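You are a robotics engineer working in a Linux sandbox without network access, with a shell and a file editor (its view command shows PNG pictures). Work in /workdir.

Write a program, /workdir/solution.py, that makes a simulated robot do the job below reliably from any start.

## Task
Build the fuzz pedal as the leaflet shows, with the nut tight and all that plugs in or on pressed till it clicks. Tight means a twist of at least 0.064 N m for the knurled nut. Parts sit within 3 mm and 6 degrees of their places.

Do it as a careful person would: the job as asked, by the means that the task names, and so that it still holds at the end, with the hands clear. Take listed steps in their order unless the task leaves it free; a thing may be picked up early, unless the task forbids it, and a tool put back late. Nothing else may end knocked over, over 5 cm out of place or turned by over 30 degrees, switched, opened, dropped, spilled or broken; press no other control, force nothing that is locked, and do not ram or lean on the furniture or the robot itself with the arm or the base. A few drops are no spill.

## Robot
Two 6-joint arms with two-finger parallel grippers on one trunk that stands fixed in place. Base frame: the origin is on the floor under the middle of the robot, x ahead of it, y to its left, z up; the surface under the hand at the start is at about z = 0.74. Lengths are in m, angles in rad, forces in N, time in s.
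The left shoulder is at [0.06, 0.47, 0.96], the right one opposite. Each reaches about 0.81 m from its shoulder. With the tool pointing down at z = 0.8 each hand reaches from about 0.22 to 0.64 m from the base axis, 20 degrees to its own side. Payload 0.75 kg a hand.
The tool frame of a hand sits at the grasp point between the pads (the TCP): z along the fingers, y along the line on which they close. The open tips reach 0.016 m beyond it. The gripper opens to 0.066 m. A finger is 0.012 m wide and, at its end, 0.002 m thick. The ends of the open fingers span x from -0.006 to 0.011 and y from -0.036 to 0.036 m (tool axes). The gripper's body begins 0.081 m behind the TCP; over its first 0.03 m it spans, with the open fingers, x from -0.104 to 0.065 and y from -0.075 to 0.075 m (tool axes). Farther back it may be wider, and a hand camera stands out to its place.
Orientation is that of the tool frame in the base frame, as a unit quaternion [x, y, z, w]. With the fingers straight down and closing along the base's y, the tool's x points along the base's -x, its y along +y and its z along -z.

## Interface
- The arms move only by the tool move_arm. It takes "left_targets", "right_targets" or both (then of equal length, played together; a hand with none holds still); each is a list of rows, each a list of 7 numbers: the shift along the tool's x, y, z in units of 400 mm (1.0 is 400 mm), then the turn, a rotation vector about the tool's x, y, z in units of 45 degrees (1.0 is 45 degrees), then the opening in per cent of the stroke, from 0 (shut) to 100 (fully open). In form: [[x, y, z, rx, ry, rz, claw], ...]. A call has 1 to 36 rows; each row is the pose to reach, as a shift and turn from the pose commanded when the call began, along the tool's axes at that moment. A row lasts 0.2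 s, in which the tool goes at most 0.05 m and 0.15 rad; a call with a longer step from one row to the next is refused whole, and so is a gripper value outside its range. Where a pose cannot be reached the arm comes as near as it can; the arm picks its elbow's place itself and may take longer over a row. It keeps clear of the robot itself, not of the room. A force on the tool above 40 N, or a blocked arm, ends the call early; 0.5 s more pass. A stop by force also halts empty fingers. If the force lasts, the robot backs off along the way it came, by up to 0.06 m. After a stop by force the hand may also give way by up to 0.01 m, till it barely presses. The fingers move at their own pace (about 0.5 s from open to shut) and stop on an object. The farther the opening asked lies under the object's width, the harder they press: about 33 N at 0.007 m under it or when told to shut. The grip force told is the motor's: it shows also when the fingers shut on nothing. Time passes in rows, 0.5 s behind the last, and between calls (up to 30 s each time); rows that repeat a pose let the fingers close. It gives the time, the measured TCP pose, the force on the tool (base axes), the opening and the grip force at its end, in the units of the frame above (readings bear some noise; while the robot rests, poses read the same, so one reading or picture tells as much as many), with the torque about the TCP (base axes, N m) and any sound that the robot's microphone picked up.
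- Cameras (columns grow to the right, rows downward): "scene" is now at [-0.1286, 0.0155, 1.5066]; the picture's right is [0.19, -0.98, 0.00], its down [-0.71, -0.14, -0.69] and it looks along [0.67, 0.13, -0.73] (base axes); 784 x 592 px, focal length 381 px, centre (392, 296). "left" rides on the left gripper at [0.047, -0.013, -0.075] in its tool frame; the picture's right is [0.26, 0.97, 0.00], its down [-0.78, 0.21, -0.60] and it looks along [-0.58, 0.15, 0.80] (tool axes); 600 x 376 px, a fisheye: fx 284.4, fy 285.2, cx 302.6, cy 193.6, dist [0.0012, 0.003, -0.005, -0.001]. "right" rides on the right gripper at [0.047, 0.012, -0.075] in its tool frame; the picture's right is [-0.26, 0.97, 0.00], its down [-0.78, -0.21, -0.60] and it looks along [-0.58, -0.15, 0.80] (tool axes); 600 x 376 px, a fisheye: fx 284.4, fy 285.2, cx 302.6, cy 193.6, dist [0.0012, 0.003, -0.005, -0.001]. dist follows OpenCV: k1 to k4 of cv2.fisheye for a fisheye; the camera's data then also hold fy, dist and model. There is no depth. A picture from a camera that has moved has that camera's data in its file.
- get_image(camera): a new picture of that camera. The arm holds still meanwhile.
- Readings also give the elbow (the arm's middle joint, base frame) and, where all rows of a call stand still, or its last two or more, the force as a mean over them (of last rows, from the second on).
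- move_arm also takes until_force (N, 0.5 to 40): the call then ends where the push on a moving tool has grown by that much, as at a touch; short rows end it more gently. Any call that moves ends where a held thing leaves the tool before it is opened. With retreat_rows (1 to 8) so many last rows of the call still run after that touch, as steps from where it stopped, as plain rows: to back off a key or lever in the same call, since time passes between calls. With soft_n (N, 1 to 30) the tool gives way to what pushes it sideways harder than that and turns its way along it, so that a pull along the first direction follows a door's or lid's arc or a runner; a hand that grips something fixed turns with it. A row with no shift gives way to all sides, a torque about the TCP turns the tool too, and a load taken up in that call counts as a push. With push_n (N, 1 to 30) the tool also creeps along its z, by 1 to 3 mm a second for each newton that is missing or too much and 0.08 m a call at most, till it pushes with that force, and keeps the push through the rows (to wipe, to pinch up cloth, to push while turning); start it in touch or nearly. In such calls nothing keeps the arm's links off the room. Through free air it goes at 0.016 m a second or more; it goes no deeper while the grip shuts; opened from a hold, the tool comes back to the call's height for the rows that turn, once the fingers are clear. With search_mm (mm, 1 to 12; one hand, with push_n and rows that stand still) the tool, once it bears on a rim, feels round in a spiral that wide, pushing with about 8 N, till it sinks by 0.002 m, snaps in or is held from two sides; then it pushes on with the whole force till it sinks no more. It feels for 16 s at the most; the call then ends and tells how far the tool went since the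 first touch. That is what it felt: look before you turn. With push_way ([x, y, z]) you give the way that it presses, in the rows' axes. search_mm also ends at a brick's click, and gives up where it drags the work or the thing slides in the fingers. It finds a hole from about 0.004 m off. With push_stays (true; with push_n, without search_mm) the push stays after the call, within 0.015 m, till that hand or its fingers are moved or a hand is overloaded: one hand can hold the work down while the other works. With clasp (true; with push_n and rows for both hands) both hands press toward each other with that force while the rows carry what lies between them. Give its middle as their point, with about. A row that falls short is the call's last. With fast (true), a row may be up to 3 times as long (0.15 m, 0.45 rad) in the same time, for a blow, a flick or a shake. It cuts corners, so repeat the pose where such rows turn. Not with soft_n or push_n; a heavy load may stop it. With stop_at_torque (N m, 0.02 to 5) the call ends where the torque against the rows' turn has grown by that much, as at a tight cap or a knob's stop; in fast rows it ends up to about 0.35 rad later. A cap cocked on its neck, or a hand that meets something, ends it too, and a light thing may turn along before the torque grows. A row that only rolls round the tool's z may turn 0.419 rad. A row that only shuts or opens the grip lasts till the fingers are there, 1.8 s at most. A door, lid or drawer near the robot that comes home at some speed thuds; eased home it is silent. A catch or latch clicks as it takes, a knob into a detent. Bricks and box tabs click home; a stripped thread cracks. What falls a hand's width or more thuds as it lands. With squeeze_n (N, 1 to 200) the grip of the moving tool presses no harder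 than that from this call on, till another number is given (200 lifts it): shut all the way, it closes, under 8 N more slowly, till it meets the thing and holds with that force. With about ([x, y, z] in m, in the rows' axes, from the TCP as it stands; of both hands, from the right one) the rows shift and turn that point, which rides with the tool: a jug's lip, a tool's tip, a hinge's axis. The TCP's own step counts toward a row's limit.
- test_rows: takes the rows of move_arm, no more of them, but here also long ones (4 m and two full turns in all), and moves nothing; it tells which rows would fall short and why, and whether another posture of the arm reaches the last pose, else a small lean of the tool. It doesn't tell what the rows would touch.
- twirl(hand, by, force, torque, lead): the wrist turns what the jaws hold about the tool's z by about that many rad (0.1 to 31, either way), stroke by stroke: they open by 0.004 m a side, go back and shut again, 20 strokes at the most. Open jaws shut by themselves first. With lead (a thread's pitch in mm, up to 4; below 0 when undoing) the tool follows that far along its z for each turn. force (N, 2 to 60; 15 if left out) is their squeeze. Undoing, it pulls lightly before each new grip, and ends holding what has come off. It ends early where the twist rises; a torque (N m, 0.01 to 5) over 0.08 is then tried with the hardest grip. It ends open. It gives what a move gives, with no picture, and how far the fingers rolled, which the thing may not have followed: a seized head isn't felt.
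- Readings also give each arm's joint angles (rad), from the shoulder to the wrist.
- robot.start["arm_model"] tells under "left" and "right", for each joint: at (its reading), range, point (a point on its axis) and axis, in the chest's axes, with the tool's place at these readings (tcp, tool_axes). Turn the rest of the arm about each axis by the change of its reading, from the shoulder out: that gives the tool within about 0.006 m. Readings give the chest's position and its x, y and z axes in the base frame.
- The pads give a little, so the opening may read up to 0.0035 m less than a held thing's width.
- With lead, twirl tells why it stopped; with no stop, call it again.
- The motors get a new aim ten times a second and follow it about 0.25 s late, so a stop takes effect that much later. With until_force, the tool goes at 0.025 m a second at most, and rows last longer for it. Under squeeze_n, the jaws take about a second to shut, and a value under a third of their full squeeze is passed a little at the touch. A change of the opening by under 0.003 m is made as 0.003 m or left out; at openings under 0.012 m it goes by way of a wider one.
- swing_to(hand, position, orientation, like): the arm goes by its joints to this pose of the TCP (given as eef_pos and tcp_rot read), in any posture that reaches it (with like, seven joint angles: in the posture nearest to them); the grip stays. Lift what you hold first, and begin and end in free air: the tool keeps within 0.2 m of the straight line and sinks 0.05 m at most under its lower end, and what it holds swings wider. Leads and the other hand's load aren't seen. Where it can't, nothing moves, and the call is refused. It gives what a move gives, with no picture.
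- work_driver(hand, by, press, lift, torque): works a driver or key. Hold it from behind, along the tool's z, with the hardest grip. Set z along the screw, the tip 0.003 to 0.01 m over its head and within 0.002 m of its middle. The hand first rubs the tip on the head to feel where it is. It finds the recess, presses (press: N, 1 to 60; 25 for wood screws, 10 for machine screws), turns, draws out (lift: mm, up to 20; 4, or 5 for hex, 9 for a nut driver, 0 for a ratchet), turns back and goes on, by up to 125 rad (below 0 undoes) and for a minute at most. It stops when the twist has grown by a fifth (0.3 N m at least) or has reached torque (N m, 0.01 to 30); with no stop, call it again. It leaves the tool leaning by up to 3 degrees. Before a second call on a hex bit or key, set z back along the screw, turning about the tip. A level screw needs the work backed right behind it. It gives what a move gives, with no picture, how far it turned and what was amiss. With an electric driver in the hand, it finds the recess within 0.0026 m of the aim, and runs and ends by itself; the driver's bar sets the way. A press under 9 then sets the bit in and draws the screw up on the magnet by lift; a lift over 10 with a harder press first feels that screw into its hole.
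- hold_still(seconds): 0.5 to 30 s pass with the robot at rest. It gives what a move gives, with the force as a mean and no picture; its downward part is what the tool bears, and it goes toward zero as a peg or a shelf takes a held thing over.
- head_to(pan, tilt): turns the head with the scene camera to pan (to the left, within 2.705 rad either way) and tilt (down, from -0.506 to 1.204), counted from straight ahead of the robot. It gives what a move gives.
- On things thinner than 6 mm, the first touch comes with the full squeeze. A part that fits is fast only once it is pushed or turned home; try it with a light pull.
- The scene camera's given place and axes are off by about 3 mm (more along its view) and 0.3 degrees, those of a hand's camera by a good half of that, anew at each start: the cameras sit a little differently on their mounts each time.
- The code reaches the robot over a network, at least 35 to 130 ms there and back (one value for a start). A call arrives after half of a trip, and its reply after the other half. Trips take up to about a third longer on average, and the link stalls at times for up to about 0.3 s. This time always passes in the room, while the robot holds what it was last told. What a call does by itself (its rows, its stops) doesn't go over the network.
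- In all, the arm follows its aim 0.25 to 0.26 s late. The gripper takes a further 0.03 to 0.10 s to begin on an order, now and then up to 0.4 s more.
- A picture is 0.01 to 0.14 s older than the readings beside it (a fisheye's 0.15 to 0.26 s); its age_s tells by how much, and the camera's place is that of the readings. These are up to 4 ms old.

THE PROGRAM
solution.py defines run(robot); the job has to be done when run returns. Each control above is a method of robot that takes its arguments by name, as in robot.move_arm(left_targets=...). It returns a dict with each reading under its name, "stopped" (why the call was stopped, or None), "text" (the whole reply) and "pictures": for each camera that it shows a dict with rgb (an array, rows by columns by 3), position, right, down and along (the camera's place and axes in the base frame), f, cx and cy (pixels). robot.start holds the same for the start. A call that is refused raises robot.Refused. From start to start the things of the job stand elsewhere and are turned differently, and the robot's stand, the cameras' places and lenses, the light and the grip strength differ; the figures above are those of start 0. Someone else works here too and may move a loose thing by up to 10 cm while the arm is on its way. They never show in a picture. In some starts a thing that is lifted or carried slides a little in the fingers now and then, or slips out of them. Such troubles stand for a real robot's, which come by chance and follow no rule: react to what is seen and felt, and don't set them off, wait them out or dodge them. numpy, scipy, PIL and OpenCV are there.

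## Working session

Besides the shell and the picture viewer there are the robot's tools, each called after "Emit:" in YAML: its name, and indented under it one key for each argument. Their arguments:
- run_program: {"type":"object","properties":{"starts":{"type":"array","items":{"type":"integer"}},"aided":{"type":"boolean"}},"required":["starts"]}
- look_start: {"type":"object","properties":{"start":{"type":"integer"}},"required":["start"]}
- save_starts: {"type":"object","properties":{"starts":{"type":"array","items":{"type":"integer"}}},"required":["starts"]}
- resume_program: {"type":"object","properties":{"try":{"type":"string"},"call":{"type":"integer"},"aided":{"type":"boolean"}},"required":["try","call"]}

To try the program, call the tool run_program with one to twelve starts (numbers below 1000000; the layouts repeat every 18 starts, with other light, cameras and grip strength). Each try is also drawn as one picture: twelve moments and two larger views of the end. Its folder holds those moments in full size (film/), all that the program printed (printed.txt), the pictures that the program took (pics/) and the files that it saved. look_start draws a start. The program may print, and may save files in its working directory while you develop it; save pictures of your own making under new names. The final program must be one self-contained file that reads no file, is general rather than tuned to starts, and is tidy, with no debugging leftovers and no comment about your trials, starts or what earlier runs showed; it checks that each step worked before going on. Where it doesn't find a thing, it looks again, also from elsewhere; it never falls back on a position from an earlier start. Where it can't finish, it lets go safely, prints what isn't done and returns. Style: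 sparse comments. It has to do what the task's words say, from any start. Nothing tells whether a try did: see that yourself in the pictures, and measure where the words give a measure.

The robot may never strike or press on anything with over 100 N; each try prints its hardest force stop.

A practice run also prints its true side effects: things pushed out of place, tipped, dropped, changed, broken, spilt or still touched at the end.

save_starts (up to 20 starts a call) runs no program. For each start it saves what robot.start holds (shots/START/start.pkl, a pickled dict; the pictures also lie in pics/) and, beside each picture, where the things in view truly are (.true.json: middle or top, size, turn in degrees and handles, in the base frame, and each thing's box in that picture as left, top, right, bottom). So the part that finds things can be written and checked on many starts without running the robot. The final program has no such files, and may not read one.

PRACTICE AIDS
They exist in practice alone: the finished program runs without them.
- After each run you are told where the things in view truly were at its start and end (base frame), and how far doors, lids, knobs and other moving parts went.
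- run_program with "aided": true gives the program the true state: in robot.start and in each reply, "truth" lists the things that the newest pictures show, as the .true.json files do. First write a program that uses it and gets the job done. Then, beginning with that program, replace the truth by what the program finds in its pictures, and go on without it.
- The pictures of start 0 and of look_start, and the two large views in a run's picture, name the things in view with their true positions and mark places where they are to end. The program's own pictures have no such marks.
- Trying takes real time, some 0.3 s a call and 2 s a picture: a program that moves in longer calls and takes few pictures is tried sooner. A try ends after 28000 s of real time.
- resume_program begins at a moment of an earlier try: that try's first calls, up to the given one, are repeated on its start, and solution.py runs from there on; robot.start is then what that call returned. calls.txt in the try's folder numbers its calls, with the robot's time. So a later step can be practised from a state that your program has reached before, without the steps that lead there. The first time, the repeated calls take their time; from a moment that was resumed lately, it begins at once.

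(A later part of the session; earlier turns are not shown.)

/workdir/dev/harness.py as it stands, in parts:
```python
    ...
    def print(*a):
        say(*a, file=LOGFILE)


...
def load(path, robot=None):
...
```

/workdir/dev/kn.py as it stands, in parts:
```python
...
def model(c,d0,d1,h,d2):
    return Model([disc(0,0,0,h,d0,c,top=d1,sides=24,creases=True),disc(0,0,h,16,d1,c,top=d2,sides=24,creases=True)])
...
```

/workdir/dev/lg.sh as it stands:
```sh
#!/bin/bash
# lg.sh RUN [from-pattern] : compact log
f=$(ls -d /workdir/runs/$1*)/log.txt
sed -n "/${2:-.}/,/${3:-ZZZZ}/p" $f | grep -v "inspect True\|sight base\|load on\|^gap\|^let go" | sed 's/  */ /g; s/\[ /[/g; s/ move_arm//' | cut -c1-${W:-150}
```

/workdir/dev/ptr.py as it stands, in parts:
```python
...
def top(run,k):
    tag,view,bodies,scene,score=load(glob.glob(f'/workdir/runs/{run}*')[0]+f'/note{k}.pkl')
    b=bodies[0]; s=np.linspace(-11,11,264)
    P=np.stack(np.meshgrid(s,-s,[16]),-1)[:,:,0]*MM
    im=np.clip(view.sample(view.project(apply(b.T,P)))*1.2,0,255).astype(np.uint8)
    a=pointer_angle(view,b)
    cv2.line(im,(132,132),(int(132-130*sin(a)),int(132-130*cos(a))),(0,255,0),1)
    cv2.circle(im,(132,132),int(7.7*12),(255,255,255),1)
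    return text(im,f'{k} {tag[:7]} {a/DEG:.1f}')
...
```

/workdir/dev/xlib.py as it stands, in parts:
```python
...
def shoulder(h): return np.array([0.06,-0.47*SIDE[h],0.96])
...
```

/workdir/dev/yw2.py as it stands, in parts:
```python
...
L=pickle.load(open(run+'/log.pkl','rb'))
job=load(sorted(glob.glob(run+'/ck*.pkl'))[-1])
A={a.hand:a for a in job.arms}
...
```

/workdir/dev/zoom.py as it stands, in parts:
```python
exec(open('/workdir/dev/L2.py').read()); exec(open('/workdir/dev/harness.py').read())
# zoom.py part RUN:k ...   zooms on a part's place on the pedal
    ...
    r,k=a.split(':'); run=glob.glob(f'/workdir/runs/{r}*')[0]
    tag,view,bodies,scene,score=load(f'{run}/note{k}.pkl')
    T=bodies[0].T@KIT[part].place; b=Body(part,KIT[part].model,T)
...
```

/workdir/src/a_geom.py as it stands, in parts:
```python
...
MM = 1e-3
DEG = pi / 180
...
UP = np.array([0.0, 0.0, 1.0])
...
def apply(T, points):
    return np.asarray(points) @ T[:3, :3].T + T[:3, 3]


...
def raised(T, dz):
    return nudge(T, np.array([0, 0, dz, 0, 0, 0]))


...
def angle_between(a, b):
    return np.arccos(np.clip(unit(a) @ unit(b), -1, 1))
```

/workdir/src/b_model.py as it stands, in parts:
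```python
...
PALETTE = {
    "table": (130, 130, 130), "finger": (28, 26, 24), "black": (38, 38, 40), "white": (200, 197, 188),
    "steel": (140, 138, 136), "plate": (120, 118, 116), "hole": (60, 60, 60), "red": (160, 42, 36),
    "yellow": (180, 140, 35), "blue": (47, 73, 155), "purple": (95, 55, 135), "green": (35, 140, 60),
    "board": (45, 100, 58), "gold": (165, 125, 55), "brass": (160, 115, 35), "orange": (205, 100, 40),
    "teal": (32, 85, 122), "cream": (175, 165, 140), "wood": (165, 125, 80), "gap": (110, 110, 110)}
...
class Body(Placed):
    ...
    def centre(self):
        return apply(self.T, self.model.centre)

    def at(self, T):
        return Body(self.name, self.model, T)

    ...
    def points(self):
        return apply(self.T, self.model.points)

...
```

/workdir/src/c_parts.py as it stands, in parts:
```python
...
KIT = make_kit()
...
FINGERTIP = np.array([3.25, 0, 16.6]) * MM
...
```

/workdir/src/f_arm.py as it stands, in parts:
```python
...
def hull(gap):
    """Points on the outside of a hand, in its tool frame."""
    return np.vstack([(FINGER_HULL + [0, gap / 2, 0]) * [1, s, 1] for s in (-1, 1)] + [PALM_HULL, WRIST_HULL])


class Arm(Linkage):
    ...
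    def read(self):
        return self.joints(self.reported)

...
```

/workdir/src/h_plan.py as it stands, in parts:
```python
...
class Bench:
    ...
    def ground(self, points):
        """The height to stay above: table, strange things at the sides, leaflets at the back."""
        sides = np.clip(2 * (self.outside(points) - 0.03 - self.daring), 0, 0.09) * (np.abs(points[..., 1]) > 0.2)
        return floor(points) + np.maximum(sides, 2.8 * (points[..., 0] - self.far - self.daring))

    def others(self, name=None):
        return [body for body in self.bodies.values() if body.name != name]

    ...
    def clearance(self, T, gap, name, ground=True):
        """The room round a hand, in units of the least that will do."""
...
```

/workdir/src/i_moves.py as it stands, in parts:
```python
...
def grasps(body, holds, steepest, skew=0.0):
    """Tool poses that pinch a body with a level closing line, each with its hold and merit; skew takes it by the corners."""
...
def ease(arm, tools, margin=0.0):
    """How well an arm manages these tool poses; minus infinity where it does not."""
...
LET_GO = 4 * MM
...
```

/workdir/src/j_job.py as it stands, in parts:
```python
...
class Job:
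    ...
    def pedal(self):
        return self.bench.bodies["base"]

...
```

Emit:
run_program:
  starts: [4,5,6,7,8,9,10,11]

```text
start 4: the program ran to its end; ended at 364 s after 230 calls; force stops 0; side effects: none; picture: runs/052_start4/film.png
truly, at the start (base frame, m): pedal base middle [0.444, -0.066, 0.75], turned -94.0 degrees; pedal cover middle [0.417, -0.171, 0.755], turned -89.0 degrees; switch washer middle [0.54, -0.268, 0.754], turned -100.0 degrees; circuit board middle [0.462, 0.056, 0.756], turned -85.0 degrees; pedal battery middle [0.605, -0.071, 0.748], turned 92.0 degrees; transistor middle [0.472, -0.006, 0.745], turned -82.0 degrees; transistor middle [0.592, 0.132, 0.745], turned -162.0 degrees; white jack socket middle [0.267, 0.071, 0.747], turned -168.0 degrees; black jack socket middle [0.459, 0.243, 0.747], turned 159.0 degrees; red potentiometer middle [0.297, -0.09, 0.748], turned 66.0 degrees; yellow potentiometer middle [0.493, 0.128, 0.748], turned -91.0 degrees; blue potentiometer middle [0.352, 0.189, 0.748], turned 126.0 degrees; foot switch middle [0.599, -0.142, 0.748], turned 2.0 degrees; knurled nut middle [0.296, -0.203, 0.744], turned 69.0 degrees; red knob middle [0.385, -0.284, 0.748], turned -82.0 degrees; yellow knob middle [0.433, -0.271, 0.748], turned -145.0 degrees
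truly, at the end (base frame, m): pedal base middle [0.3, 0.013, 0.75], turned -75.0 degrees; pedal cover middle [0.417, -0.171, 0.755], turned -89.0 degrees; switch washer middle [0.54, -0.268, 0.754], turned -100.0 degrees; circuit board middle [0.462, 0.056, 0.756], turned -85.0 degrees; pedal battery middle [0.399, 0.136, 0.748], turned 151.0 degrees; transistor middle [0.592, 0.132, 0.745], turned -162.0 degrees; white jack socket middle [0.267, 0.071, 0.747], turned -168.0 degrees; black jack socket middle [0.459, 0.243, 0.747], turned 159.0 degrees; red potentiometer middle [0.297, -0.09, 0.748], turned 66.0 degrees; yellow potentiometer middle [0.493, 0.128, 0.748], turned -91.0 degrees; blue potentiometer middle [0.352, 0.189, 0.748], turned 126.0 degrees; foot switch middle [0.599, -0.142, 0.748], turned 2.0 degrees; knurled nut middle [0.296, -0.203, 0.744], turned 69.0 degrees; red knob middle [0.385, -0.284, 0.748], turned -82.0 degrees; yellow knob middle [0.433, -0.271, 0.748], turned -145.0 degrees; blue knob middle [0.333, -0.274, 0.748], turned 135.0 degrees
fitted 0 unlatched 0 pops 0 tight False real 373

start 5: the program ran to its end; ended at 1492 s after 952 calls; force stops 0; side effects: none; picture: runs/052_start5/film.png
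truly, at the start (base frame, m): pedal base middle [0.379, 0.014, 0.75], turned -95.0 degrees; pedal cover middle [0.445, -0.077, 0.755], turned -91.0 degrees; switch washer middle [0.438, -0.179, 0.754], turned -89.0 degrees; circuit board middle [0.544, 0.091, 0.756], turned -67.0 degrees; pedal battery middle [0.426, 0.26, 0.748], turned 15.0 degrees; transistor middle [0.322, 0.18, 0.745], turned -62.0 degrees; transistor middle [0.599, 0.198, 0.745], turned -103.0 degrees; white jack socket middle [0.379, 0.161, 0.747], turned -46.0 degrees; black jack socket middle [0.539, 0.164, 0.747], turned -26.0 degrees; red potentiometer middle [0.346, -0.068, 0.748], turned -90.0 degrees; yellow potentiometer middle [0.269, 0.165, 0.748], turned -26.0 degrees; blue potentiometer middle [0.455, 0.367, 0.748], turned -1.0 degrees; foot switch middle [0.416, 0.153, 0.748], turned 92.0 degrees; knurled nut middle [0.574, -0.143, 0.744], turned -28.0 degrees; red knob middle [0.548, 0.02, 0.748], turned -177.0 degrees; yellow knob middle [0.381, -0.144, 0.748], turned 34.0 degrees
truly, at the end (base frame, m): pedal cover middle [0.321, 0.054, 0.76], turned -167.0 degrees; switch washer middle [0.317, 0.075, 0.776], turned 11.0 degrees; knurled nut middle [0.317, 0.075, 0.782], turned 19.0 degrees; red knob middle [0.346, 0.004, 0.785], turned -166.0 degrees; yellow knob middle [0.32, -0.002, 0.785], turned -165.0 degrees; blue knob middle [0.328, 0.025, 0.785], turned -166.0 degrees; switch topper middle [0.317, 0.075, 0.797], turned -164.0 degrees; thumb nut middle [0.424, 0.652, 0.906], turned -90.0 degrees; red block middle [0.337, -0.485, 0.783], turned -86.0 degrees; teal block middle [0.409, -0.485, 0.77], turned -94.0 degrees; black block middle [0.409, -0.413, 0.795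], turned -90.0 degrees; scrap tray middle [0.377, 0.492, 0.755], turned -90.0 degrees; new valve middle [0.517, 0.525, 0.786], turned -90.0 degrees; blown valve middle [0.517, 0.471, 0.786], turned -90.0 degrees; red block middle [0.481, -0.413, 0.783], turned -92.0 degrees; guard cage middle [0.424, 0.72, 0.857], turned -90.0 degrees
fitted 17 unlatched 0 pops 7 tight True real 936

start 6: the program ran to its end; ended at 487 s after 166 calls; force stops 0; side effects: none; picture: runs/052_start6/film.png
truly, at the start (base frame, m): pedal base middle [0.636, -0.188, 0.75], turned -180.0 degrees; pedal cover middle [0.579, -0.025, 0.755], turned -84.0 degrees; switch washer middle [0.554, -0.27, 0.754], turned -65.0 degrees; circuit board middle [0.529, 0.101, 0.756], turned -93.0 degrees; pedal battery middle [0.44, -0.08, 0.748], turned -71.0 degrees; transistor middle [0.44, 0.075, 0.745], turned -123.0 degrees; transistor middle [0.384, 0.252, 0.745], turned 56.0 degrees; white jack socket middle [0.437, 0.025, 0.747], turned 33.0 degrees; black jack socket middle [0.35, 0.032, 0.747], turned 53.0 degrees; red potentiometer middle [0.64, 0.053, 0.748], turned -13.0 degrees; yellow potentiometer middle [0.315, 0.199, 0.748], turned 81.0 degrees; blue potentiometer middle [0.35, 0.137, 0.748], turned 101.0 degrees; foot switch middle [0.575, 0.234, 0.748], turned -30.0 degrees; knurled nut middle [0.59, -0.327, 0.744], turned -137.0 degrees; red knob middle [0.373, -0.267, 0.748], turned -121.0 degrees; yellow knob middle [0.391, -0.214, 0.748], turned -141.0 degrees
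truly, at the end (base frame, m): pedal base middle [0.37, -0.048, 0.75], turned -46.0 degrees; pedal cover middle [0.579, -0.025, 0.755], turned -84.0 degrees; switch washer middle [0.554, -0.27, 0.754], turned -65.0 degrees; circuit board middle [0.602, 0.223, 0.75], turned 178.0 degrees; pedal battery middle [0.332, -0.086, 0.757], turned -45.0 degrees; transistor middle [0.44, 0.075, 0.745], turned -123.0 degrees; transistor middle [0.384, 0.252, 0.745], turned 56.0 degrees; white jack socket middle [0.437, 0.025, 0.747], turned 33.0 degrees; black jack socket middle [0.35, 0.032, 0.747], turned 53.0 degrees; red potentiometer middle [0.64, 0.053, 0.748], turned -13.0 degrees; yellow potentiometer middle [0.315, 0.199, 0.748], turned 81.0 degrees; blue potentiometer middle [0.35, 0.137, 0.748], turned 101.0 degrees; foot switch middle [0.575, 0.234, 0.748], turned -30.0 degrees; knurled nut middle [0.59, -0.327, 0.744], turned -137.0 degrees; red knob middle [0.373, -0.267, 0.748], turned -121.0 degrees; yellow knob middle [0.391, -0.214, 0.748], turned -141.0 degrees
fitted 1 unlatched 0 pops 0 tight False real 540

start 7: the program ran to its end; ended at 1531 s after 952 calls; force stops 0; side effects: none; picture: runs/052_start7/film.png
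truly, at the start (base frame, m): pedal base middle [0.527, -0.155, 0.75], turned 91.0 degrees; pedal cover middle [0.357, -0.318, 0.755], turned -174.0 degrees; switch washer middle [0.602, -0.27, 0.754], turned -125.0 degrees; circuit board middle [0.478, -0.051, 0.756], turned -60.0 degrees; pedal battery middle [0.557, 0.059, 0.748], turned -82.0 degrees; transistor middle [0.616, -0.014, 0.745], turned 66.0 degrees; transistor middle [0.305, 0.074, 0.745], turned 136.0 degrees; white jack socket middle [0.381, -0.15, 0.747], turned -171.0 degrees; black jack socket middle [0.379, 0.108, 0.747], turned 40.0 degrees; red potentiometer middle [0.582, -0.072, 0.748], turned 47.0 degrees; yellow potentiometer middle [0.376, -0.022, 0.748], turned -106.0 degrees; blue potentiometer middle [0.686, 0.151, 0.748], turned -22.0 degrees; foot switch middle [0.535, 0.134, 0.748], turned -146.0 degrees; knurled nut middle [0.463, -0.336, 0.744], turned -46.0 degrees; red knob middle [0.427, -0.285, 0.748], turned 125.0 degrees; yellow knob middle [0.434, -0.382, 0.748], turned -13.0 degrees
truly, at the end (base frame, m): pedal base middle [0.325, -0.029, 0.75], turned -179.0 degrees; pedal cover middle [0.324, -0.029, 0.76], turned -179.0 degrees; circuit board middle [0.325, -0.045, 0.757], turned -179.0 degrees; pedal battery middle [0.324, 0.025, 0.757], turned -178.0 degrees; transistor middle [0.306, -0.007, 0.763], turned 91.0 degrees; transistor middle [0.343, -0.007, 0.763], turned -89.0 degrees; white jack socket middle [0.341, -0.035, 0.764], turned -179.0 degrees; black jack socket middle [0.309, -0.035, 0.764], turned -179.0 degrees; red potentiometer middle [0.339, -0.083, 0.773], turned 91.0 degrees; yellow potentiometer middle [0.312, -0.083, 0.773], turned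 -89.0 degrees; blue potentiometer middle [0.325, -0.059, 0.773], turned 91.0 degrees; foot switch middle [0.324, -0.007, 0.777], turned 179.0 degrees; knurled nut middle [0.324, -0.007, 0.782], turned -14.0 degrees; red knob middle [0.339, -0.083, 0.785], turned -180.0 degrees; yellow knob middle [0.312, -0.083, 0.785], turned -178.0 degrees; blue knob middle [0.325, -0.059, 0.785], turned -177.0 degrees
fitted 17 unlatched 0 pops 4 tight True real 944

start 8: the program ran to its end; ended at 1545 s after 992 calls; force stops 0; side effects: none; picture: runs/052_start8/film.png
truly, at the start (base frame, m): pedal base middle [0.429, -0.166, 0.75], turned 93.0 degrees; pedal cover middle [0.458, -0.442, 0.755], turned 81.0 degrees; switch washer middle [0.525, -0.248, 0.754], turned -68.0 degrees; circuit board middle [0.391, -0.085, 0.756], turned -92.0 degrees; pedal battery middle [0.294, 0.145, 0.748], turned 37.0 degrees; transistor middle [0.487, 0.118, 0.745], turned -163.0 degrees; transistor middle [0.373, 0.033, 0.745], turned 119.0 degrees; white jack socket middle [0.421, 0.156, 0.747], turned 137.0 degrees; black jack socket middle [0.253, 0.056, 0.747], turned -95.0 degrees; red potentiometer middle [0.376, 0.123, 0.748], turned 81.0 degrees; yellow potentiometer middle [0.479, -0.009, 0.748], turned 22.0 degrees; blue potentiometer middle [0.543, -0.132, 0.748], turned -129.0 degrees; foot switch middle [0.431, 0.045, 0.748], turned 96.0 degrees; knurled nut middle [0.369, -0.36, 0.744], turned 112.0 degrees; red knob middle [0.392, -0.312, 0.748], turned 56.0 degrees; yellow knob middle [0.606, -0.41, 0.748], turned 111.0 degrees
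truly, at the end (base frame, m): pedal base middle [0.301, 0.027, 0.75], turned -15.0 degrees; pedal cover middle [0.301, 0.027, 0.76], turned -14.0 degrees; switch washer middle [0.296, 0.006, 0.776], turned -158.0 degrees; red potentiometer middle [0.301, 0.083, 0.773], turned -104.0 degrees; blue potentiometer middle [0.308, 0.057, 0.773], turned -104.0 degrees; foot switch middle [0.296, 0.006, 0.777], turned -15.0 degrees; knurled nut middle [0.296, 0.006, 0.782], turned 8.0 degrees; red knob middle [0.301, 0.083, 0.785], turned -14.0 degrees; yellow knob middle [0.327, 0.077, 0.786], turned -14.0 degrees; blue knob middle [0.308, 0.057, 0.785], turned -14.0 degrees; switch topper middle [0.296, 0.006, 0.797], turned -26.0 degrees; thumb nut middle [0.374, 0.502, 0.906], turned -90.0 degrees; guard cage middle [0.374, 0.57, 0.857], turned -90.0 degrees; valve shield middle [0.374, 0.57, 0.838], turned -90.0 degrees; thumb nut middle [0.374, 0.638, 0.906], turned -90.0 degrees; black block middle [0.359, -0.563, 0.795], turned -90.0 degrees
fitted 17 unlatched 0 pops 8 tight True real 1002

start 9: the program ran to its end; ended at 1464 s after 930 calls; force stops 0; side effects: none; picture: runs/052_start9/film.png
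truly, at the start (base frame, m): pedal base middle [0.439, -0.051, 0.75], turned -20.0 degrees; pedal cover middle [0.313, -0.185, 0.755], turned 13.0 degrees; switch washer middle [0.532, -0.216, 0.754], turned -108.0 degrees; circuit board middle [0.473, 0.121, 0.756], turned -108.0 degrees; pedal battery middle [0.513, 0.208, 0.748], turned -96.0 degrees; transistor middle [0.325, 0.168, 0.745], turned -15.0 degrees; transistor middle [0.323, 0.057, 0.745], turned -142.0 degrees; white jack socket middle [0.297, 0.269, 0.747], turned 59.0 degrees; black jack socket middle [0.478, 0.282, 0.747], turned 77.0 degrees; red potentiometer middle [0.58, -0.113, 0.748], turned 82.0 degrees; yellow potentiometer middle [0.391, 0.202, 0.748], turned 154.0 degrees; blue potentiometer middle [0.443, 0.357, 0.748], turned -85.0 degrees; foot switch middle [0.567, 0.066, 0.748], turned -128.0 degrees; knurled nut middle [0.522, -0.05, 0.744], turned 97.0 degrees; red knob middle [0.399, -0.173, 0.748], turned 110.0 degrees; yellow knob middle [0.394, -0.242, 0.748], turned -1.0 degrees
truly, at the end (base frame, m): pedal base middle [0.379, -0.041, 0.75], turned 92.0 degrees; pedal cover middle [0.379, -0.041, 0.76], turned 92.0 degrees; switch washer middle [0.401, -0.041, 0.776], turned 131.0 degrees; circuit board middle [0.363, -0.042, 0.757], turned 92.0 degrees; pedal battery middle [0.433, -0.039, 0.757], turned 92.0 degrees; transistor middle [0.402, -0.059, 0.763], turned 2.0 degrees; white jack socket middle [0.373, -0.057, 0.764], turned 91.0 degrees; foot switch middle [0.401, -0.04, 0.777], turned -89.0 degrees; knurled nut middle [0.401, -0.04, 0.782], turned 70.0 degrees; red knob middle [0.325, -0.057, 0.785], turned 92.0 degrees; yellow knob middle [0.324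, -0.03, 0.785], turned 93.0 degrees; blue knob middle [0.349, -0.042, 0.785], turned 94.0 degrees; switch topper middle [0.401, -0.04, 0.797], turned 66.0 degrees; thumb nut middle [0.424, 0.652, 0.906], turned -90.0 degrees; red block middle [0.337, -0.485, 0.783], turned -86.0 degrees; teal block middle [0.409, -0.485, 0.77], turned -94.0 degrees
fitted 17 unlatched 0 pops 3 tight True real 956

start 10: the program ran to its end; ended at 1037 s after 667 calls; force stops 0; side effects: none; picture: runs/052_start10/film.png
truly, at the start (base frame, m): pedal base middle [0.392, -0.04, 0.75], turned -90.0 degrees; pedal cover middle [0.351, -0.206, 0.755], turned -176.0 degrees; switch washer middle [0.434, -0.156, 0.754], turned -111.0 degrees; circuit board middle [0.423, 0.036, 0.756], turned -86.0 degrees; pedal battery middle [0.427, 0.113, 0.748], turned 63.0 degrees; transistor middle [0.405, 0.175, 0.745], turned 64.0 degrees; transistor middle [0.306, 0.049, 0.745], turned -13.0 degrees; white jack socket middle [0.561, -0.074, 0.747], turned 174.0 degrees; black jack socket middle [0.531, 0.113, 0.747], turned 71.0 degrees; red potentiometer middle [0.27, 0.141, 0.748], turned 105.0 degrees; yellow potentiometer middle [0.504, -0.102, 0.748], turned -27.0 degrees; blue potentiometer middle [0.36, 0.183, 0.748], turned 95.0 degrees; foot switch middle [0.556, 0.259, 0.748], turned -46.0 degrees; knurled nut middle [0.58, -0.234, 0.744], turned 133.0 degrees; red knob middle [0.277, -0.063, 0.748], turned -2.0 degrees; yellow knob middle [0.507, -0.17, 0.748], turned -77.0 degrees
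truly, at the end (base frame, m): pedal base middle [0.352, -0.041, 0.75], turned 58.0 degrees; pedal cover middle [0.351, -0.206, 0.755], turned -176.0 degrees; switch washer middle [0.434, -0.156, 0.754], turned -111.0 degrees; circuit board middle [0.339, -0.033, 0.757], turned 57.0 degrees; pedal battery middle [0.398, -0.07, 0.757], turned 57.0 degrees; transistor middle [0.361, -0.069, 0.763], turned -32.0 degrees; transistor middle [0.381, -0.038, 0.763], turned -32.0 degrees; white jack socket middle [0.34, -0.049, 0.764], turned -123.0 degrees; black jack socket middle [0.356, -0.025, 0.764], turned 57.0 degrees; red potentiometer middle [0.27, 0.141, 0.748], turned 105.0 degrees; yellow potentiometer middle [0.504, -0.102, 0.748], turned -27.0 degrees; blue potentiometer middle [0.36, 0.183, 0.748], turned 95.0 degrees; foot switch middle [0.556, 0.259, 0.748], turned -46.0 degrees; knurled nut middle [0.58, -0.234, 0.744], turned 133.0 degrees; red knob middle [0.277, -0.063, 0.748], turned -2.0 degrees; yellow knob middle [0.507, -0.17, 0.748], turned -77.0 degrees
fitted 6 unlatched 1 pops 0 tight False real 702

start 11: the program ran to its end; ended at 1028 s after 607 calls; force stops 0; side effects: none; picture: runs/052_start11/film.png
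truly, at the start (base frame, m): pedal base middle [0.444, 0.069, 0.75], turned 65.0 degrees; pedal cover middle [0.49, -0.043, 0.755], turned -92.0 degrees; switch washer middle [0.654, -0.075, 0.754], turned -96.0 degrees; circuit board middle [0.49, 0.185, 0.756], turned -94.0 degrees; pedal battery middle [0.359, -0.046, 0.748], turned -26.0 degrees; transistor middle [0.354, 0.279, 0.745], turned -67.0 degrees; transistor middle [0.536, 0.271, 0.745], turned -79.0 degrees; white jack socket middle [0.588, 0.247, 0.747], turned -34.0 degrees; black jack socket middle [0.648, 0.264, 0.747], turned -84.0 degrees; red potentiometer middle [0.603, 0.141, 0.748], turned 67.0 degrees; yellow potentiometer middle [0.569, 0.335, 0.748], turned 158.0 degrees; blue potentiometer middle [0.372, 0.232, 0.748], turned -127.0 degrees; foot switch middle [0.318, 0.184, 0.748], turned -169.0 degrees; knurled nut middle [0.645, 0.051, 0.744], turned -124.0 degrees; red knob middle [0.622, -0.236, 0.748], turned -59.0 degrees; yellow knob middle [0.596, -0.004, 0.748], turned -65.0 degrees
truly, at the end (base frame, m): pedal base middle [0.393, 0.088, 0.75], turned 90.0 degrees; pedal cover middle [0.392, 0.088, 0.76], turned 90.0 degrees; switch washer middle [0.674, -0.075, 0.749], turned -114.0 degrees; blue potentiometer middle [0.363, 0.088, 0.773], turned -1.0 degrees; foot switch middle [0.415, 0.087, 0.777], turned 90.0 degrees; knurled nut middle [0.645, 0.051, 0.744], turned -124.0 degrees; red knob middle [0.622, -0.236, 0.748], turned -59.0 degrees; yellow knob middle [0.596, -0.004, 0.748], turned -65.0 degrees; blue knob middle [0.362, -0.174, 0.748], turned -131.0 degrees; switch topper middle [0.443, -0.189, 0.746], turned 94.0 degrees; red block middle [0.387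, -0.435, 0.783], turned -86.0 degrees; scrap tray middle [0.427, 0.542, 0.755], turned -90.0 degrees; teal block middle [0.459, -0.435, 0.77], turned -94.0 degrees; thumb nut middle [0.474, 0.702, 0.906], turned -90.0 degrees; diffuser board middle [0.504, -0.59, 0.762], turned -90.0 degrees; black block middle [0.459, -0.363, 0.795], turned -90.0 degrees
fitted 11 unlatched 0 pops 1 tight False real 642
```

```bash
cd /workdir; python3 dev/sm.py 052
```

```text
052_start4 pre:Tp | battery:TpTpTpTpTpTpTpTpTpTpTpTp [Not done: fitting the battery keeps failing. Still to fit: battery, bo]
052_start5 pre:Tp | board:TEEfs | tr1:TpTEs | tr2:TpTpTEs | bpot:TpTpTEEs | ypot:TpTEs | rpot:TpTEs | switch:TpTEs | cover:TE | washer:TE | nut:TEPsPsPsP!s! 6.0 0.1,0.17,0.18,0.18,0.16 | cap:TEEfs | bknob:TEEPfss@3Ps | yknob:TEEfPss | rknob:TpTEEfs@-3
052_start6 pre:?TpTp | board:T [board is not in fingers] ? [Not done: no hand can take the board. Still to fit: board, transistor ]
052_start7 pre:Tp | battery:TpTEs | tr1:TpTpTEsP!s! | tr2:TpTpTEs | bpot:TpTpTEs | ypot:TpTpTEs | rpot:TpTpTEs | switch:TpTEs | cover:TE | washer:TE | nut:TEP!s! 6.0 0.07,0.17,0.19,0.19,0.15 | bknob:TEEPss | yknob:TEPss | rknob:TEEfs@-4
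052_start8 pre:?Tp | board:TEEfEEfEs | tr1:TpTEs | tr2:TpTEsP!s! | bjack:TpTEs | bpot:TpTEs | ypot:TpTpTEs | rpot:TpTEs | switch:TpTEsP!s! | cover:TEEE | washer:TEEPs | nut:TEPsPsP!s! 6.0 0.13,0.14,0.15,0.18,0.16 | cap:[cap is not where it was] ?TEs | bknob:TEEPfss@3 | yknob:TpTEPss | rknob:TEEs
052_start9 pre:Tp | battery:TpTEs | tr1:TpT [transistor 1 has slid in fingers] pTEEE!s! | tr2:TpTEEfs | bpot:TpTEs | ypot:TpTEs | rpot:TpTpTEs | switch:TpTpTEs | cover:TE | washer:TE | nut:TEPsPsP!s! 5.25 0.02,0.06,0.09,0.14,0.14 | rknob:TEEs(chk 0.29)
052_start10 pre:Tp | battery:TpTEs | board:TEEs | tr1:TpTpTEs | tr2:TpTEs | bjack:TE [pedal is not where it was] p?TEs | wjack:TpTE [white jack has slid in fingers] pTE [white jack has slid in fingers] pTEEE!!!!!!!!!!!!!!!!!!!!!!!!!!!!!!!!!!!!!!!!!!!!!!!!!!!!!!!!!!!!!!!!!!!!!!!! [Not done: pressing all parts home keeps failing. Still to fit: blue po]
052_start11 pre:Tp | tr1:TpTEsP!!!!!!!!!!!!!s! | tr2:TpTEs | bjack:TpTEs | bpot:TpTEs | ypot:TpTpTEs | rpot:TpTpTEs | switch:TpTpTEs | cover:TpTE | washer:T [washer is not in fingers] ? [Not done: no hand can take the washer. Still to fit: washer, nut, cap,]
```

```bash
cd /workdir && dev/lg.sh 052_start4 | head -30; echo; dev/lg.sh 052_start6 | head -50
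```

```text
{'board': 0.51, 'base': 0.61, 'battery': 0.59, 'switch': 0.61, 'cap': 0.65, 'red knob': 0.86, 'red pot': 0.74, 'blue knob': 0.75, 'blue pot': 0.68, 'y
== checkpoint 59 survey t=99.1 real=218
 note 0 locate base score 0.75 d [0.47 -0.54 0.18] [0.42 0.09 -0.05]
take right base miss [1.81 -0.69 -0.05] tilt 7
put [-1.36 1.28 0.72] [-2.9 -4.3 1. ] tilt 7
== checkpoint 72 arranged t=145.3 real=234
===== battery
 note 3 locate battery score 0.60 d [1.95 -0.72 0.57] [0.4 -0.2 0.06]
take right battery miss [1.21 0.78 3.45] tilt 35
put [-4.16 1.41 0.41] [-0.2 0.2 4. ] tilt 37
 note 6 locate battery score 0.67 d [-2.25 -1.79 -0.52] [0.24 0.99 -0.09]
take left battery miss [1.46 -0.14 1.45] tilt 1
put [0.75 0.09 0.44] [0. 1.2 6.3] tilt 0
 note 9 locate battery score 0.69 d [-0.39 0.43 -0.47] [1.01 0.57 -0.03]
take left battery miss [0.62 -2.34 1.57] tilt 1
put [-1.16 0.46 0.07] [-3. 4.2 4.9] tilt 0
 note 12 locate battery score 0.67 d [-0.21 -0.02 -0.4 ] [0.98 0.55 -0.15]
take left battery miss [0.94 -0.56 1.36] tilt 1
put [-1. 0.59 -0.1 ] [-3.2 3.3 2.5] tilt 0
 note 15 locate battery score 0.67 d [-0.1 0.29 -0.53] [1.06 0.35 -0.51]
take left battery miss [1.04 -1.67 1.11] tilt 1
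put [-0.8 0.73 0.03] [-4.1 3.2 1.9] tilt 0
 note 18 locate battery score 0.67 d [1.24 -1.13 -0.45] [0.83 0.76 -0.28]
take left battery miss [0.25 0.05 0.88] tilt 1
put [-0.53 0.83 -0.13] [-3.3 2.8 2.2] tilt 0
 note 21 locate battery score 0.65 d [0.17 0.75 -0.34] [0.87 0.69 -0.26]
take left battery miss [-1.97 0.52 0.19] tilt 1
put [0.25 -0.31 -0.04] [-4.1 3.8 2.9] tilt 0
 note 24 locate battery score 0.65 d [-1.25 1.16 -0.43] [0.75 0.69 -0.08]
take left battery miss [1.15 0.61 0.49] tilt 1

{'cover': 0.68, 'base': 0.65, 'battery': 0.5, 'switch': 0.55, 'cap': 0.71, 'red knob': 0.81, 'red pot': 0.58, 'blue knob': 0.71, 'blue pot': 0.61, 'ye
== checkpoint 59 survey t=101.5 real=234
 note 0 search nut score 0.55 d [-1.08 1.3 4.03] [0. 0. 0.]
 note 1 search nut score 0.61 d [-1.06 1.28 4.11] [0. 0. 0.]
 note 2 locate blue knob score 0.66 d [1.06 -2.66 -0.3 ] [-0.08 -0.15 -0.16]
take right blue knob miss [0.2 0.82 0.31] tilt 28
 pointer 0.7
 pointer 0.7
put [-1.37 -0.36 -0.06] [-0.7 0. 4.8] tilt 28
 note 5 locate base score 0.69 d [-0.57 -0.33 -0.06] [-0.12 0.77 -0.2 ]
take right base miss [-1.01 -1.51 -1.47] tilt 27
put [-1.39 0.75 0.34] [-4. -5.1 2.6] tilt 27
== checkpoint 93 arranged t=225.5 real=320
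===== battery
 note 8 locate battery score 0.58 d [-0.33 -0.09 -0.16] [-0.14 0.24 0.32]
take right battery miss [-1.34 -1.36 -0.29] tilt 7
AGAIN [0.08 1.52 7.02]
ABOVE [1.28 -0.08 7.57]
ENTER -1.0 [-0.16 -0.29 1.01] [0.3 -0.6 4.8]
PRESS 8 [0.18 -0.25 0.53] [1. 1.4 12.9]
 [117] heard: snap
PRESS 14 [0.55 -0.82 -0.33] [2. 1.9 17.1]
 note 19 check battery score 0.58 d [-0.07 0.06 -0.68] [-0.05 -0.56 -0.1 ]
== checkpoint 123 battery t=263.3 real=339
===== board
 note 20 locate board score 0.68 d [0.02 0.24 0.34] [-0.19 0.03 0.03]
take left board miss [-3.04 1.5 -3.32] tilt 14
Trouble with fitting the board: the board is not in the fingers
 note 21 search board score 0.30 d [75.19 119.91 3.19] [0. 0. 0.]
Not done: no hand can take the board. Still to fit: board, transistor 1, transistor 2, black jack, white jack, blue pot, yellow pot, red pot, switch, 
```

```bash
cd /workdir && cat dev/full.py dev/zoom.py | head -40; cat > dev/pl.py <<'EOF'
exec(open('/workdir/dev/L2.py').read()); exec(open('/workdir/dev/harness.py').read())
def job_at(run,ck=None):
    d=glob.glob(f'/workdir/runs/{run}*')[0]
    f=f'{d}/ck{ck}.pkl' if ck else sorted(glob.glob(d+'/ck*.pkl'),key=lambda s:int(s.split('ck')[-1][:-4]))[-1]
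    job=load(f); job.planner.parts.update({k:v for k,v in KIT.items() if k!='base'}); return job
def plan_view(job,extra=()):
    im=np.full((700,1000,3),235,np.uint8)
    px=lambda p:np.c_[500-p[...,1]*1100,(0.76-p[...,0])*1100].astype(np.int32)
    cv2.polylines(im,[px(job.bench.fence.points[job.bench.fence.vertices])],True,(160,160,160))
    for b in job.bench.others()+list(extra):
        for pr in b.model.prisms:
            cv2.fillConvexPoly(im,cv2.convexHull(px(apply(b.T,pr.points))),PALETTE[pr.colour][::-1])
        cv2.putText(im,b.name,tuple(px(b.centre[None])[0]+[8,0]),0,.35,(0,0,0))
    for a in job.arms:
        for r in (.54,.6): cv2.circle(im,tuple(px(a.shoulder[None])[0]),int(r*1100),(0,0,200) if a is job.planner.builder else (200,150,0))
    return im
def noted(run,k): return load(glob.glob(f'/workdir/runs/{run}*')[0]+f'/note{k}.pkl')
EOF
cat > dev/d1.py <<'EOF'
exec(open('/workdir/dev/pl.py').read())
job=job_at('052_start4'); tag,view,bodies,scene,sc=noted('052_start4',24)
job.bench.bodies['battery'].T=bodies[0].T
b=job.bench.bodies['battery']; P=job.planner
print(P.builder.hand, b.T, job.pedal.T)
cv2.imwrite('/workdir/pics/m.png',plan_view(job))
place=job.pedal.T@KIT['battery'].place
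for tool,hold,m in grasps(b.at(place),KIT['battery'].holds,15*DEG):
    print(hold.axis,round(m,2),round(angle_between(tool[:3,2],-UP)/DEG),[round(float(ease(a,tool[None],0.07)[0]),2) for a in job.arms],round(job.bench.clearance(raised(tool,-2*MM),hold.width+LET_GO,'battery'),2),end=' | ')
EOF
export OMP_NUM_THREADS=1; python3 dev/d1.py
```

```text
exec(open('/workdir/dev/L2.py').read()); exec(open('/workdir/dev/harness.py').read())
run=glob.glob(f'/workdir/runs/{sys.argv[1]}*')[0]; ims=[]
for k in sys.argv[2:]:
    tag,view,bodies,scene,score=load(f'{run}/note{k.rstrip("p")}.pkl')
    O=[] if k.endswith('p') else [Outline(view,b,scene+bodies) for b in bodies]
    for o in O:
        if len(o.uv): o.match(1.5)
    ims.append(text(draw(view,O,2 if len(sys.argv)==3 else 1.15),f'{k} {tag} {bodies[0].name} {score:.2f}'))
sheet(ims,min(2,len(ims)))
exec(open('/workdir/dev/L2.py').read()); exec(open('/workdir/dev/harness.py').read())
# zoom.py part RUN:k ...   zooms on a part's place on the pedal
part=sys.argv[1]; ims=[]
for a in sys.argv[2:]:
    r,k=a.split(':'); run=glob.glob(f'/workdir/runs/{r}*')[0]
    tag,view,bodies,scene,score=load(f'{run}/note{k}.pkl')
    T=bodies[0].T@KIT[part].place; b=Body(part,KIT[part].model,T)
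    O=[Outline(view,b,[])] if os.environ.get('O') else []
    ims.append(text(draw(view,O,5,(view.project(b.centre),420,420)),a))
sheet(ims,min(3,len(ims)))
left [[-0.88 -0.47  0.01  0.39]
 [ 0.47 -0.88 -0.01  0.14]
 [ 0.02 -0.01  1.    0.74]
 [ 0.    0.    0.    1.  ]] [[ 0.26  0.97 -0.    0.3 ]
 [-0.97  0.26 -0.    0.01]
 [ 0.    0.    1.    0.74]
 [ 0.    0.    0.    1.  ]]
1 0.0 14 [-inf, -inf] -7.48 | 1 -0.2 14 [-inf, -inf] -6.82 | 1 0.0 7 [-inf, -inf] -3.69 | 1 -0.2 7 [-inf, -inf] -3.04 | 1 0.0 0 [-inf, -inf] -0.88 | 1 -0.2 0 [-inf, 1.0] 0.42 | 1 0.0 7 [-inf, -inf] -1.26 | 1 -0.2 7 [-inf, -inf] -0.6 | 1 0.0 14 [-inf, -inf] -2.65 | 1 -0.2 14 [-inf, -inf] -1.99 | 1 0.0 14 [-inf, -inf] -3.58 | 1 -0.2 14 [-inf, -inf] -2.93 | 1 0.0 7 [-inf, -inf] -1.73 | 1 -0.2 7 [-inf, -inf] -1.07 | 1 0.0 0 [-inf, -inf] -0.88 | 1 -0.2 0 [1.0, 1.0] 0.42 | 1 0.0 7 [-inf, -inf] -2.24 | 1 -0.2 7 [-inf, -inf] -1.58 | 1 0.0 14 [-inf, -inf] -4.59 | 1 -0.2 14 [-inf, -inf] -3.94 | 0 -1.0 14 [0.94, 0.84] -1.0 | 0 -1.0 7 [0.99, 0.99] -1.0 | 0 -1.0 0 [-inf, -inf] -1.0 | 0 -1.0 7 [-inf, -inf] -2.24 | 0 -1.0 14 [-inf, -inf] -4.59 | 0 -1.0 14 [-inf, -inf] -14.29 | 0 -1.0 7 [-inf, -inf] -3.69 | 0 -1.0 0 [-inf, -inf] -1.0 | 0 -1.0 7 [0.99, 0.99] -1.0 | 0 -1.0 14 [0.94, 0.89] -1.0 | 
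```

View /workdir/pics/m.png

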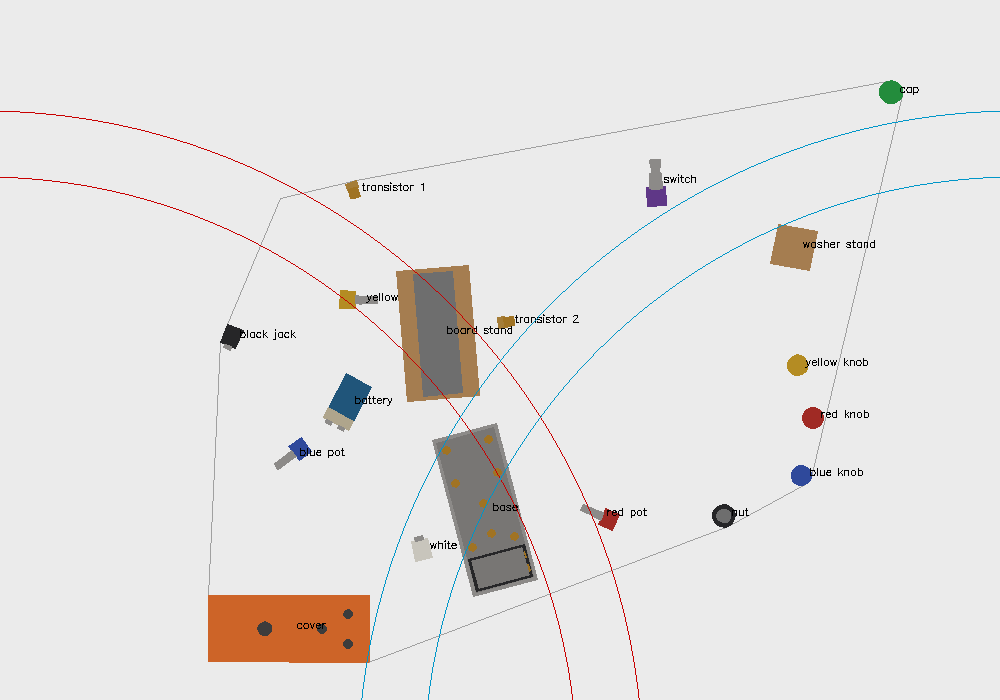

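```bash
cd /workdir && head -1 runs/052_start4/log.txt; cat >> dev/d1.py <<'EOF'
print()
for tool,hold,m in grasps(b.at(place),KIT['battery'].holds,1*DEG):
    local=hull(hold.width+LET_GO); pts=apply(raised(tool,-2*MM),local)
    room=job.bench.room(pts,'battery',.012); g=pts[:,2]-job.bench.ground(pts); need=0.4*MM+0.035*(FINGERTIP[2]-local[:,2])
    i,j=(room/need).argmin(),(g/need).argmin()
    print(hold.axis,m,'body',(room/need)[i].round(2),local[i]*1e3,'ground',(g/need)[j].round(2),local[j]*1e3)
print(job.bench.bodies['cover'].T)
EOF
export OMP_NUM_THREADS=1; python3 dev/d1.py | tail -11; ls runs/052_start4/pics | head -3; python3 - <<'EOF'
import cv2,glob,numpy as np
fs=sorted(glob.glob('/workdir/runs/052_start4/pics/*.png'))[:26]
ims=[cv2.resize(cv2.imread(f),(330,207)) for f in fs if 'scene' not in f]
while len(ims)%5: ims.append(ims[0]*0)
cv2.imwrite('/workdir/pics/m.png',np.vstack([np.hstack(ims[i:i+5]) for i in range(0,len(ims),5)]))
EOF
```

```text
{'board': 0.51, 'base': 0.61, 'battery': 0.59, 'switch': 0.61, 'cap': 0.65, 'red knob': 0.86, 'red pot': 0.74, 'blue knob': 0.75, 'blue pot': 0.68, 'yellow pot': 0.69, 'yellow knob': 0.68, 'cover': 0.48, 'transistor 1': 0.73, 'transistor 2': 0.69, 'washer': 0.72, 'white jack': 0.61, 'black jack': 0.76, 'nut': 0.74}
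1 0.0 14 [-inf, -inf] -7.48 | 1 -0.2 14 [-inf, -inf] -6.82 | 1 0.0 7 [-inf, -inf] -3.69 | 1 -0.2 7 [-inf, -inf] -3.04 | 1 0.0 0 [-inf, -inf] -0.88 | 1 -0.2 0 [-inf, 1.0] 0.42 | 1 0.0 7 [-inf, -inf] -1.26 | 1 -0.2 7 [-inf, -inf] -0.6 | 1 0.0 14 [-inf, -inf] -2.65 | 1 -0.2 14 [-inf, -inf] -1.99 | 1 0.0 14 [-inf, -inf] -3.58 | 1 -0.2 14 [-inf, -inf] -2.93 | 1 0.0 7 [-inf, -inf] -1.73 | 1 -0.2 7 [-inf, -inf] -1.07 | 1 0.0 0 [-inf, -inf] -0.88 | 1 -0.2 0 [1.0, 1.0] 0.42 | 1 0.0 7 [-inf, -inf] -2.24 | 1 -0.2 7 [-inf, -inf] -1.58 | 1 0.0 14 [-inf, -inf] -4.59 | 1 -0.2 14 [-inf, -inf] -3.94 | 0 -1.0 14 [0.94, 0.84] -1.0 | 0 -1.0 7 [0.99, 0.99] -1.0 | 0 -1.0 0 [-inf, -inf] -1.0 | 0 -1.0 7 [-inf, -inf] -2.24 | 0 -1.0 14 [-inf, -inf] -4.59 | 0 -1.0 14 [-inf, -inf] -14.29 | 0 -1.0 7 [-inf, -inf] -3.69 | 0 -1.0 0 [-inf, -inf] -1.0 | 0 -1.0 7 [0.99, 0.99] -1.0 | 0 -1.0 14 [0.94, 0.89] -1.0 | 
1 0.0 body -0.88 [ -1.7 -14.9  16.6] ground -0.24 [-42.55  75.   -81.  ]
1 -0.19999999999999996 body 1.5 [  55.    0. -200.] ground 0.42 [-42.55  75.   -81.  ]
1 0.0 body -0.88 [-1.7 14.9 16.6] ground -0.24 [-42.55 -75.   -81.  ]
1 -0.19999999999999996 body 1.5 [  55.    0. -200.] ground 0.42 [-42.55 -75.   -81.  ]
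0 -1.0 body -1.0 [  0.77 -25.9   16.6 ] ground -0.24 [ 49.64  60.   -81.  ]
0 -1.0 body -1.0 [-1.7 25.9 16.6] ground -0.24 [-42.55 -75.   -81.  ]
[[-1.   -0.   -0.01  0.19]
 [ 0.   -1.    0.01  0.19]
 [-0.01  0.01  1.    0.74]
 [ 0.    0.    0.    1.  ]]
000_left.json
000_left.png
000_right.json
```

View /workdir/pics/m.png

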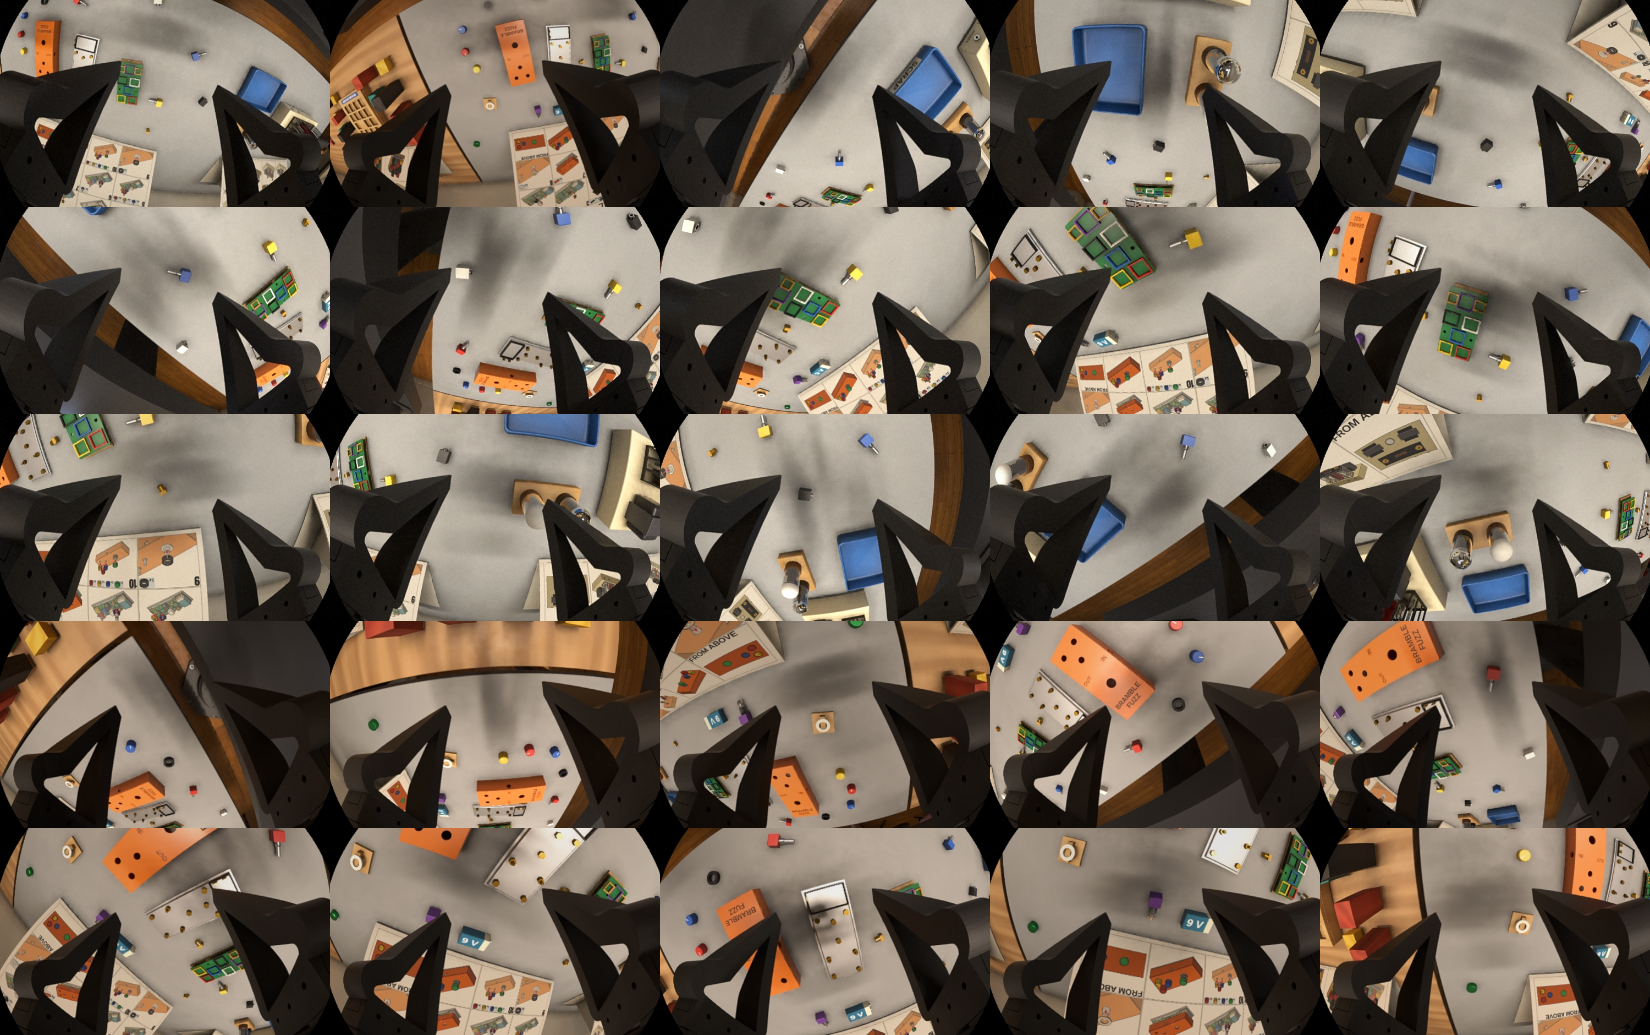

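```bash
cd /workdir && cat dev/tsurvey.py; cat runs/052_start4/pics/$(ls runs/052_start4/pics | sed -n 7p); ls runs/052_start4/pics | sed -n 5,10p; ls shots | head -50 | tr '\n' ' '
```

```text
exec(open('/workdir/dev/L2.py').read())
def survey(run,verbose=True):
    A,V,TR=loadsurvey(run); t0=time.time()
    for h,a in A.items():
        own=[v for v in V if v.arm is a]; a.balance=balance_colours(own)
        for v in own: a.refresh(v)
        a.mount=fit_mount([v for v in own if v.gap>.06][:6])
        for v in own: a.refresh(v); del v.clear
    V=[v for v in V if v.gap>.06]
    t1=time.time(); calibrate_roughly(V); t2=time.time(); print('rough',[a.offsets*1000 for a in A.values()])
    F=find_parts(V,KIT,[]); t3=time.time()
    f=calibrate_finely(V,[b for s,b in F.values() if s>.3]); print('fine ',[a.offsets*1000 for a in A.values()],'times',np.diff([t0,t1,t2,t3,time.time()]))
    R=np.array([offset(v.T,v.arm.camera(v.read)) for v in V])*1000; print('view residual rms',R.std(0))
    D=[]
    for n,(s,b) in F.items():
        c=[T for k,T in TR if k==n.replace('2','1')]
        if c: T=min(c,key=lambda T:np.linalg.norm(T[:3,3]-b.T[:3,3])); D.append((b.centre-apply(T,b.model.centre))*1000)
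    common=np.median(D,0); print('common',common)
    out=[]
    for n in KIT:
        if n not in F: out.append(f'{n}: MISSING'); continue
        s,b=F[n]; c=[T for k,T in TR if k==n.replace('2','1')]
        if not c: out.append(f'{n} {s:.2f} (no truth)'); continue
        T=min(c,key=lambda T:np.linalg.norm(T[:3,3]-b.T[:3,3])); d=(b.centre-apply(T,b.model.centre))*1000-common
        ang=angle_between(b.T[:3,2],T[:3,2])/DEG; yaw=wrap(heading(b.T[:3,1])-heading(T[:3,1]))/DEG if T[2,2]>.9 and KIT[n].turns and 'knob' not in n else 0
        bad=np.linalg.norm(d)>4 or ang>8 or abs(yaw)>8
        out.append(f'{n} {s:.2f}'+(f' BAD {d} {ang:.0f} {yaw:.0f}' if bad else f' {np.linalg.norm(d):.1f}'))
    print('; '.join(out))
    return A,V,F,f,TR
if __name__=='__main__':
    for run in (sys.argv[1:] or RUNS): print(run); survey(run)
{"position": [0.2028, 0.3827, 0.9655], "right": [0.8685, 0.4957, 0.0021], "down": [0.4283, -0.7525, 0.5003], "along": [0.2495, -0.4335, -0.8659], "f": 284.4, "cx": 302.6, "cy": 193.6, "fy": 285.2, "dist": [0.0012, 0.003, -0.005, -0.001], "model": "fisheye", "age_s": 0.207}000_scene.json
000_scene.png
010_left.json
010_left.png
013_left.json
013_left.png
0 1 10 11 12 13 14 15 16 17 2 3 4 5 6 7 8 9 
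```

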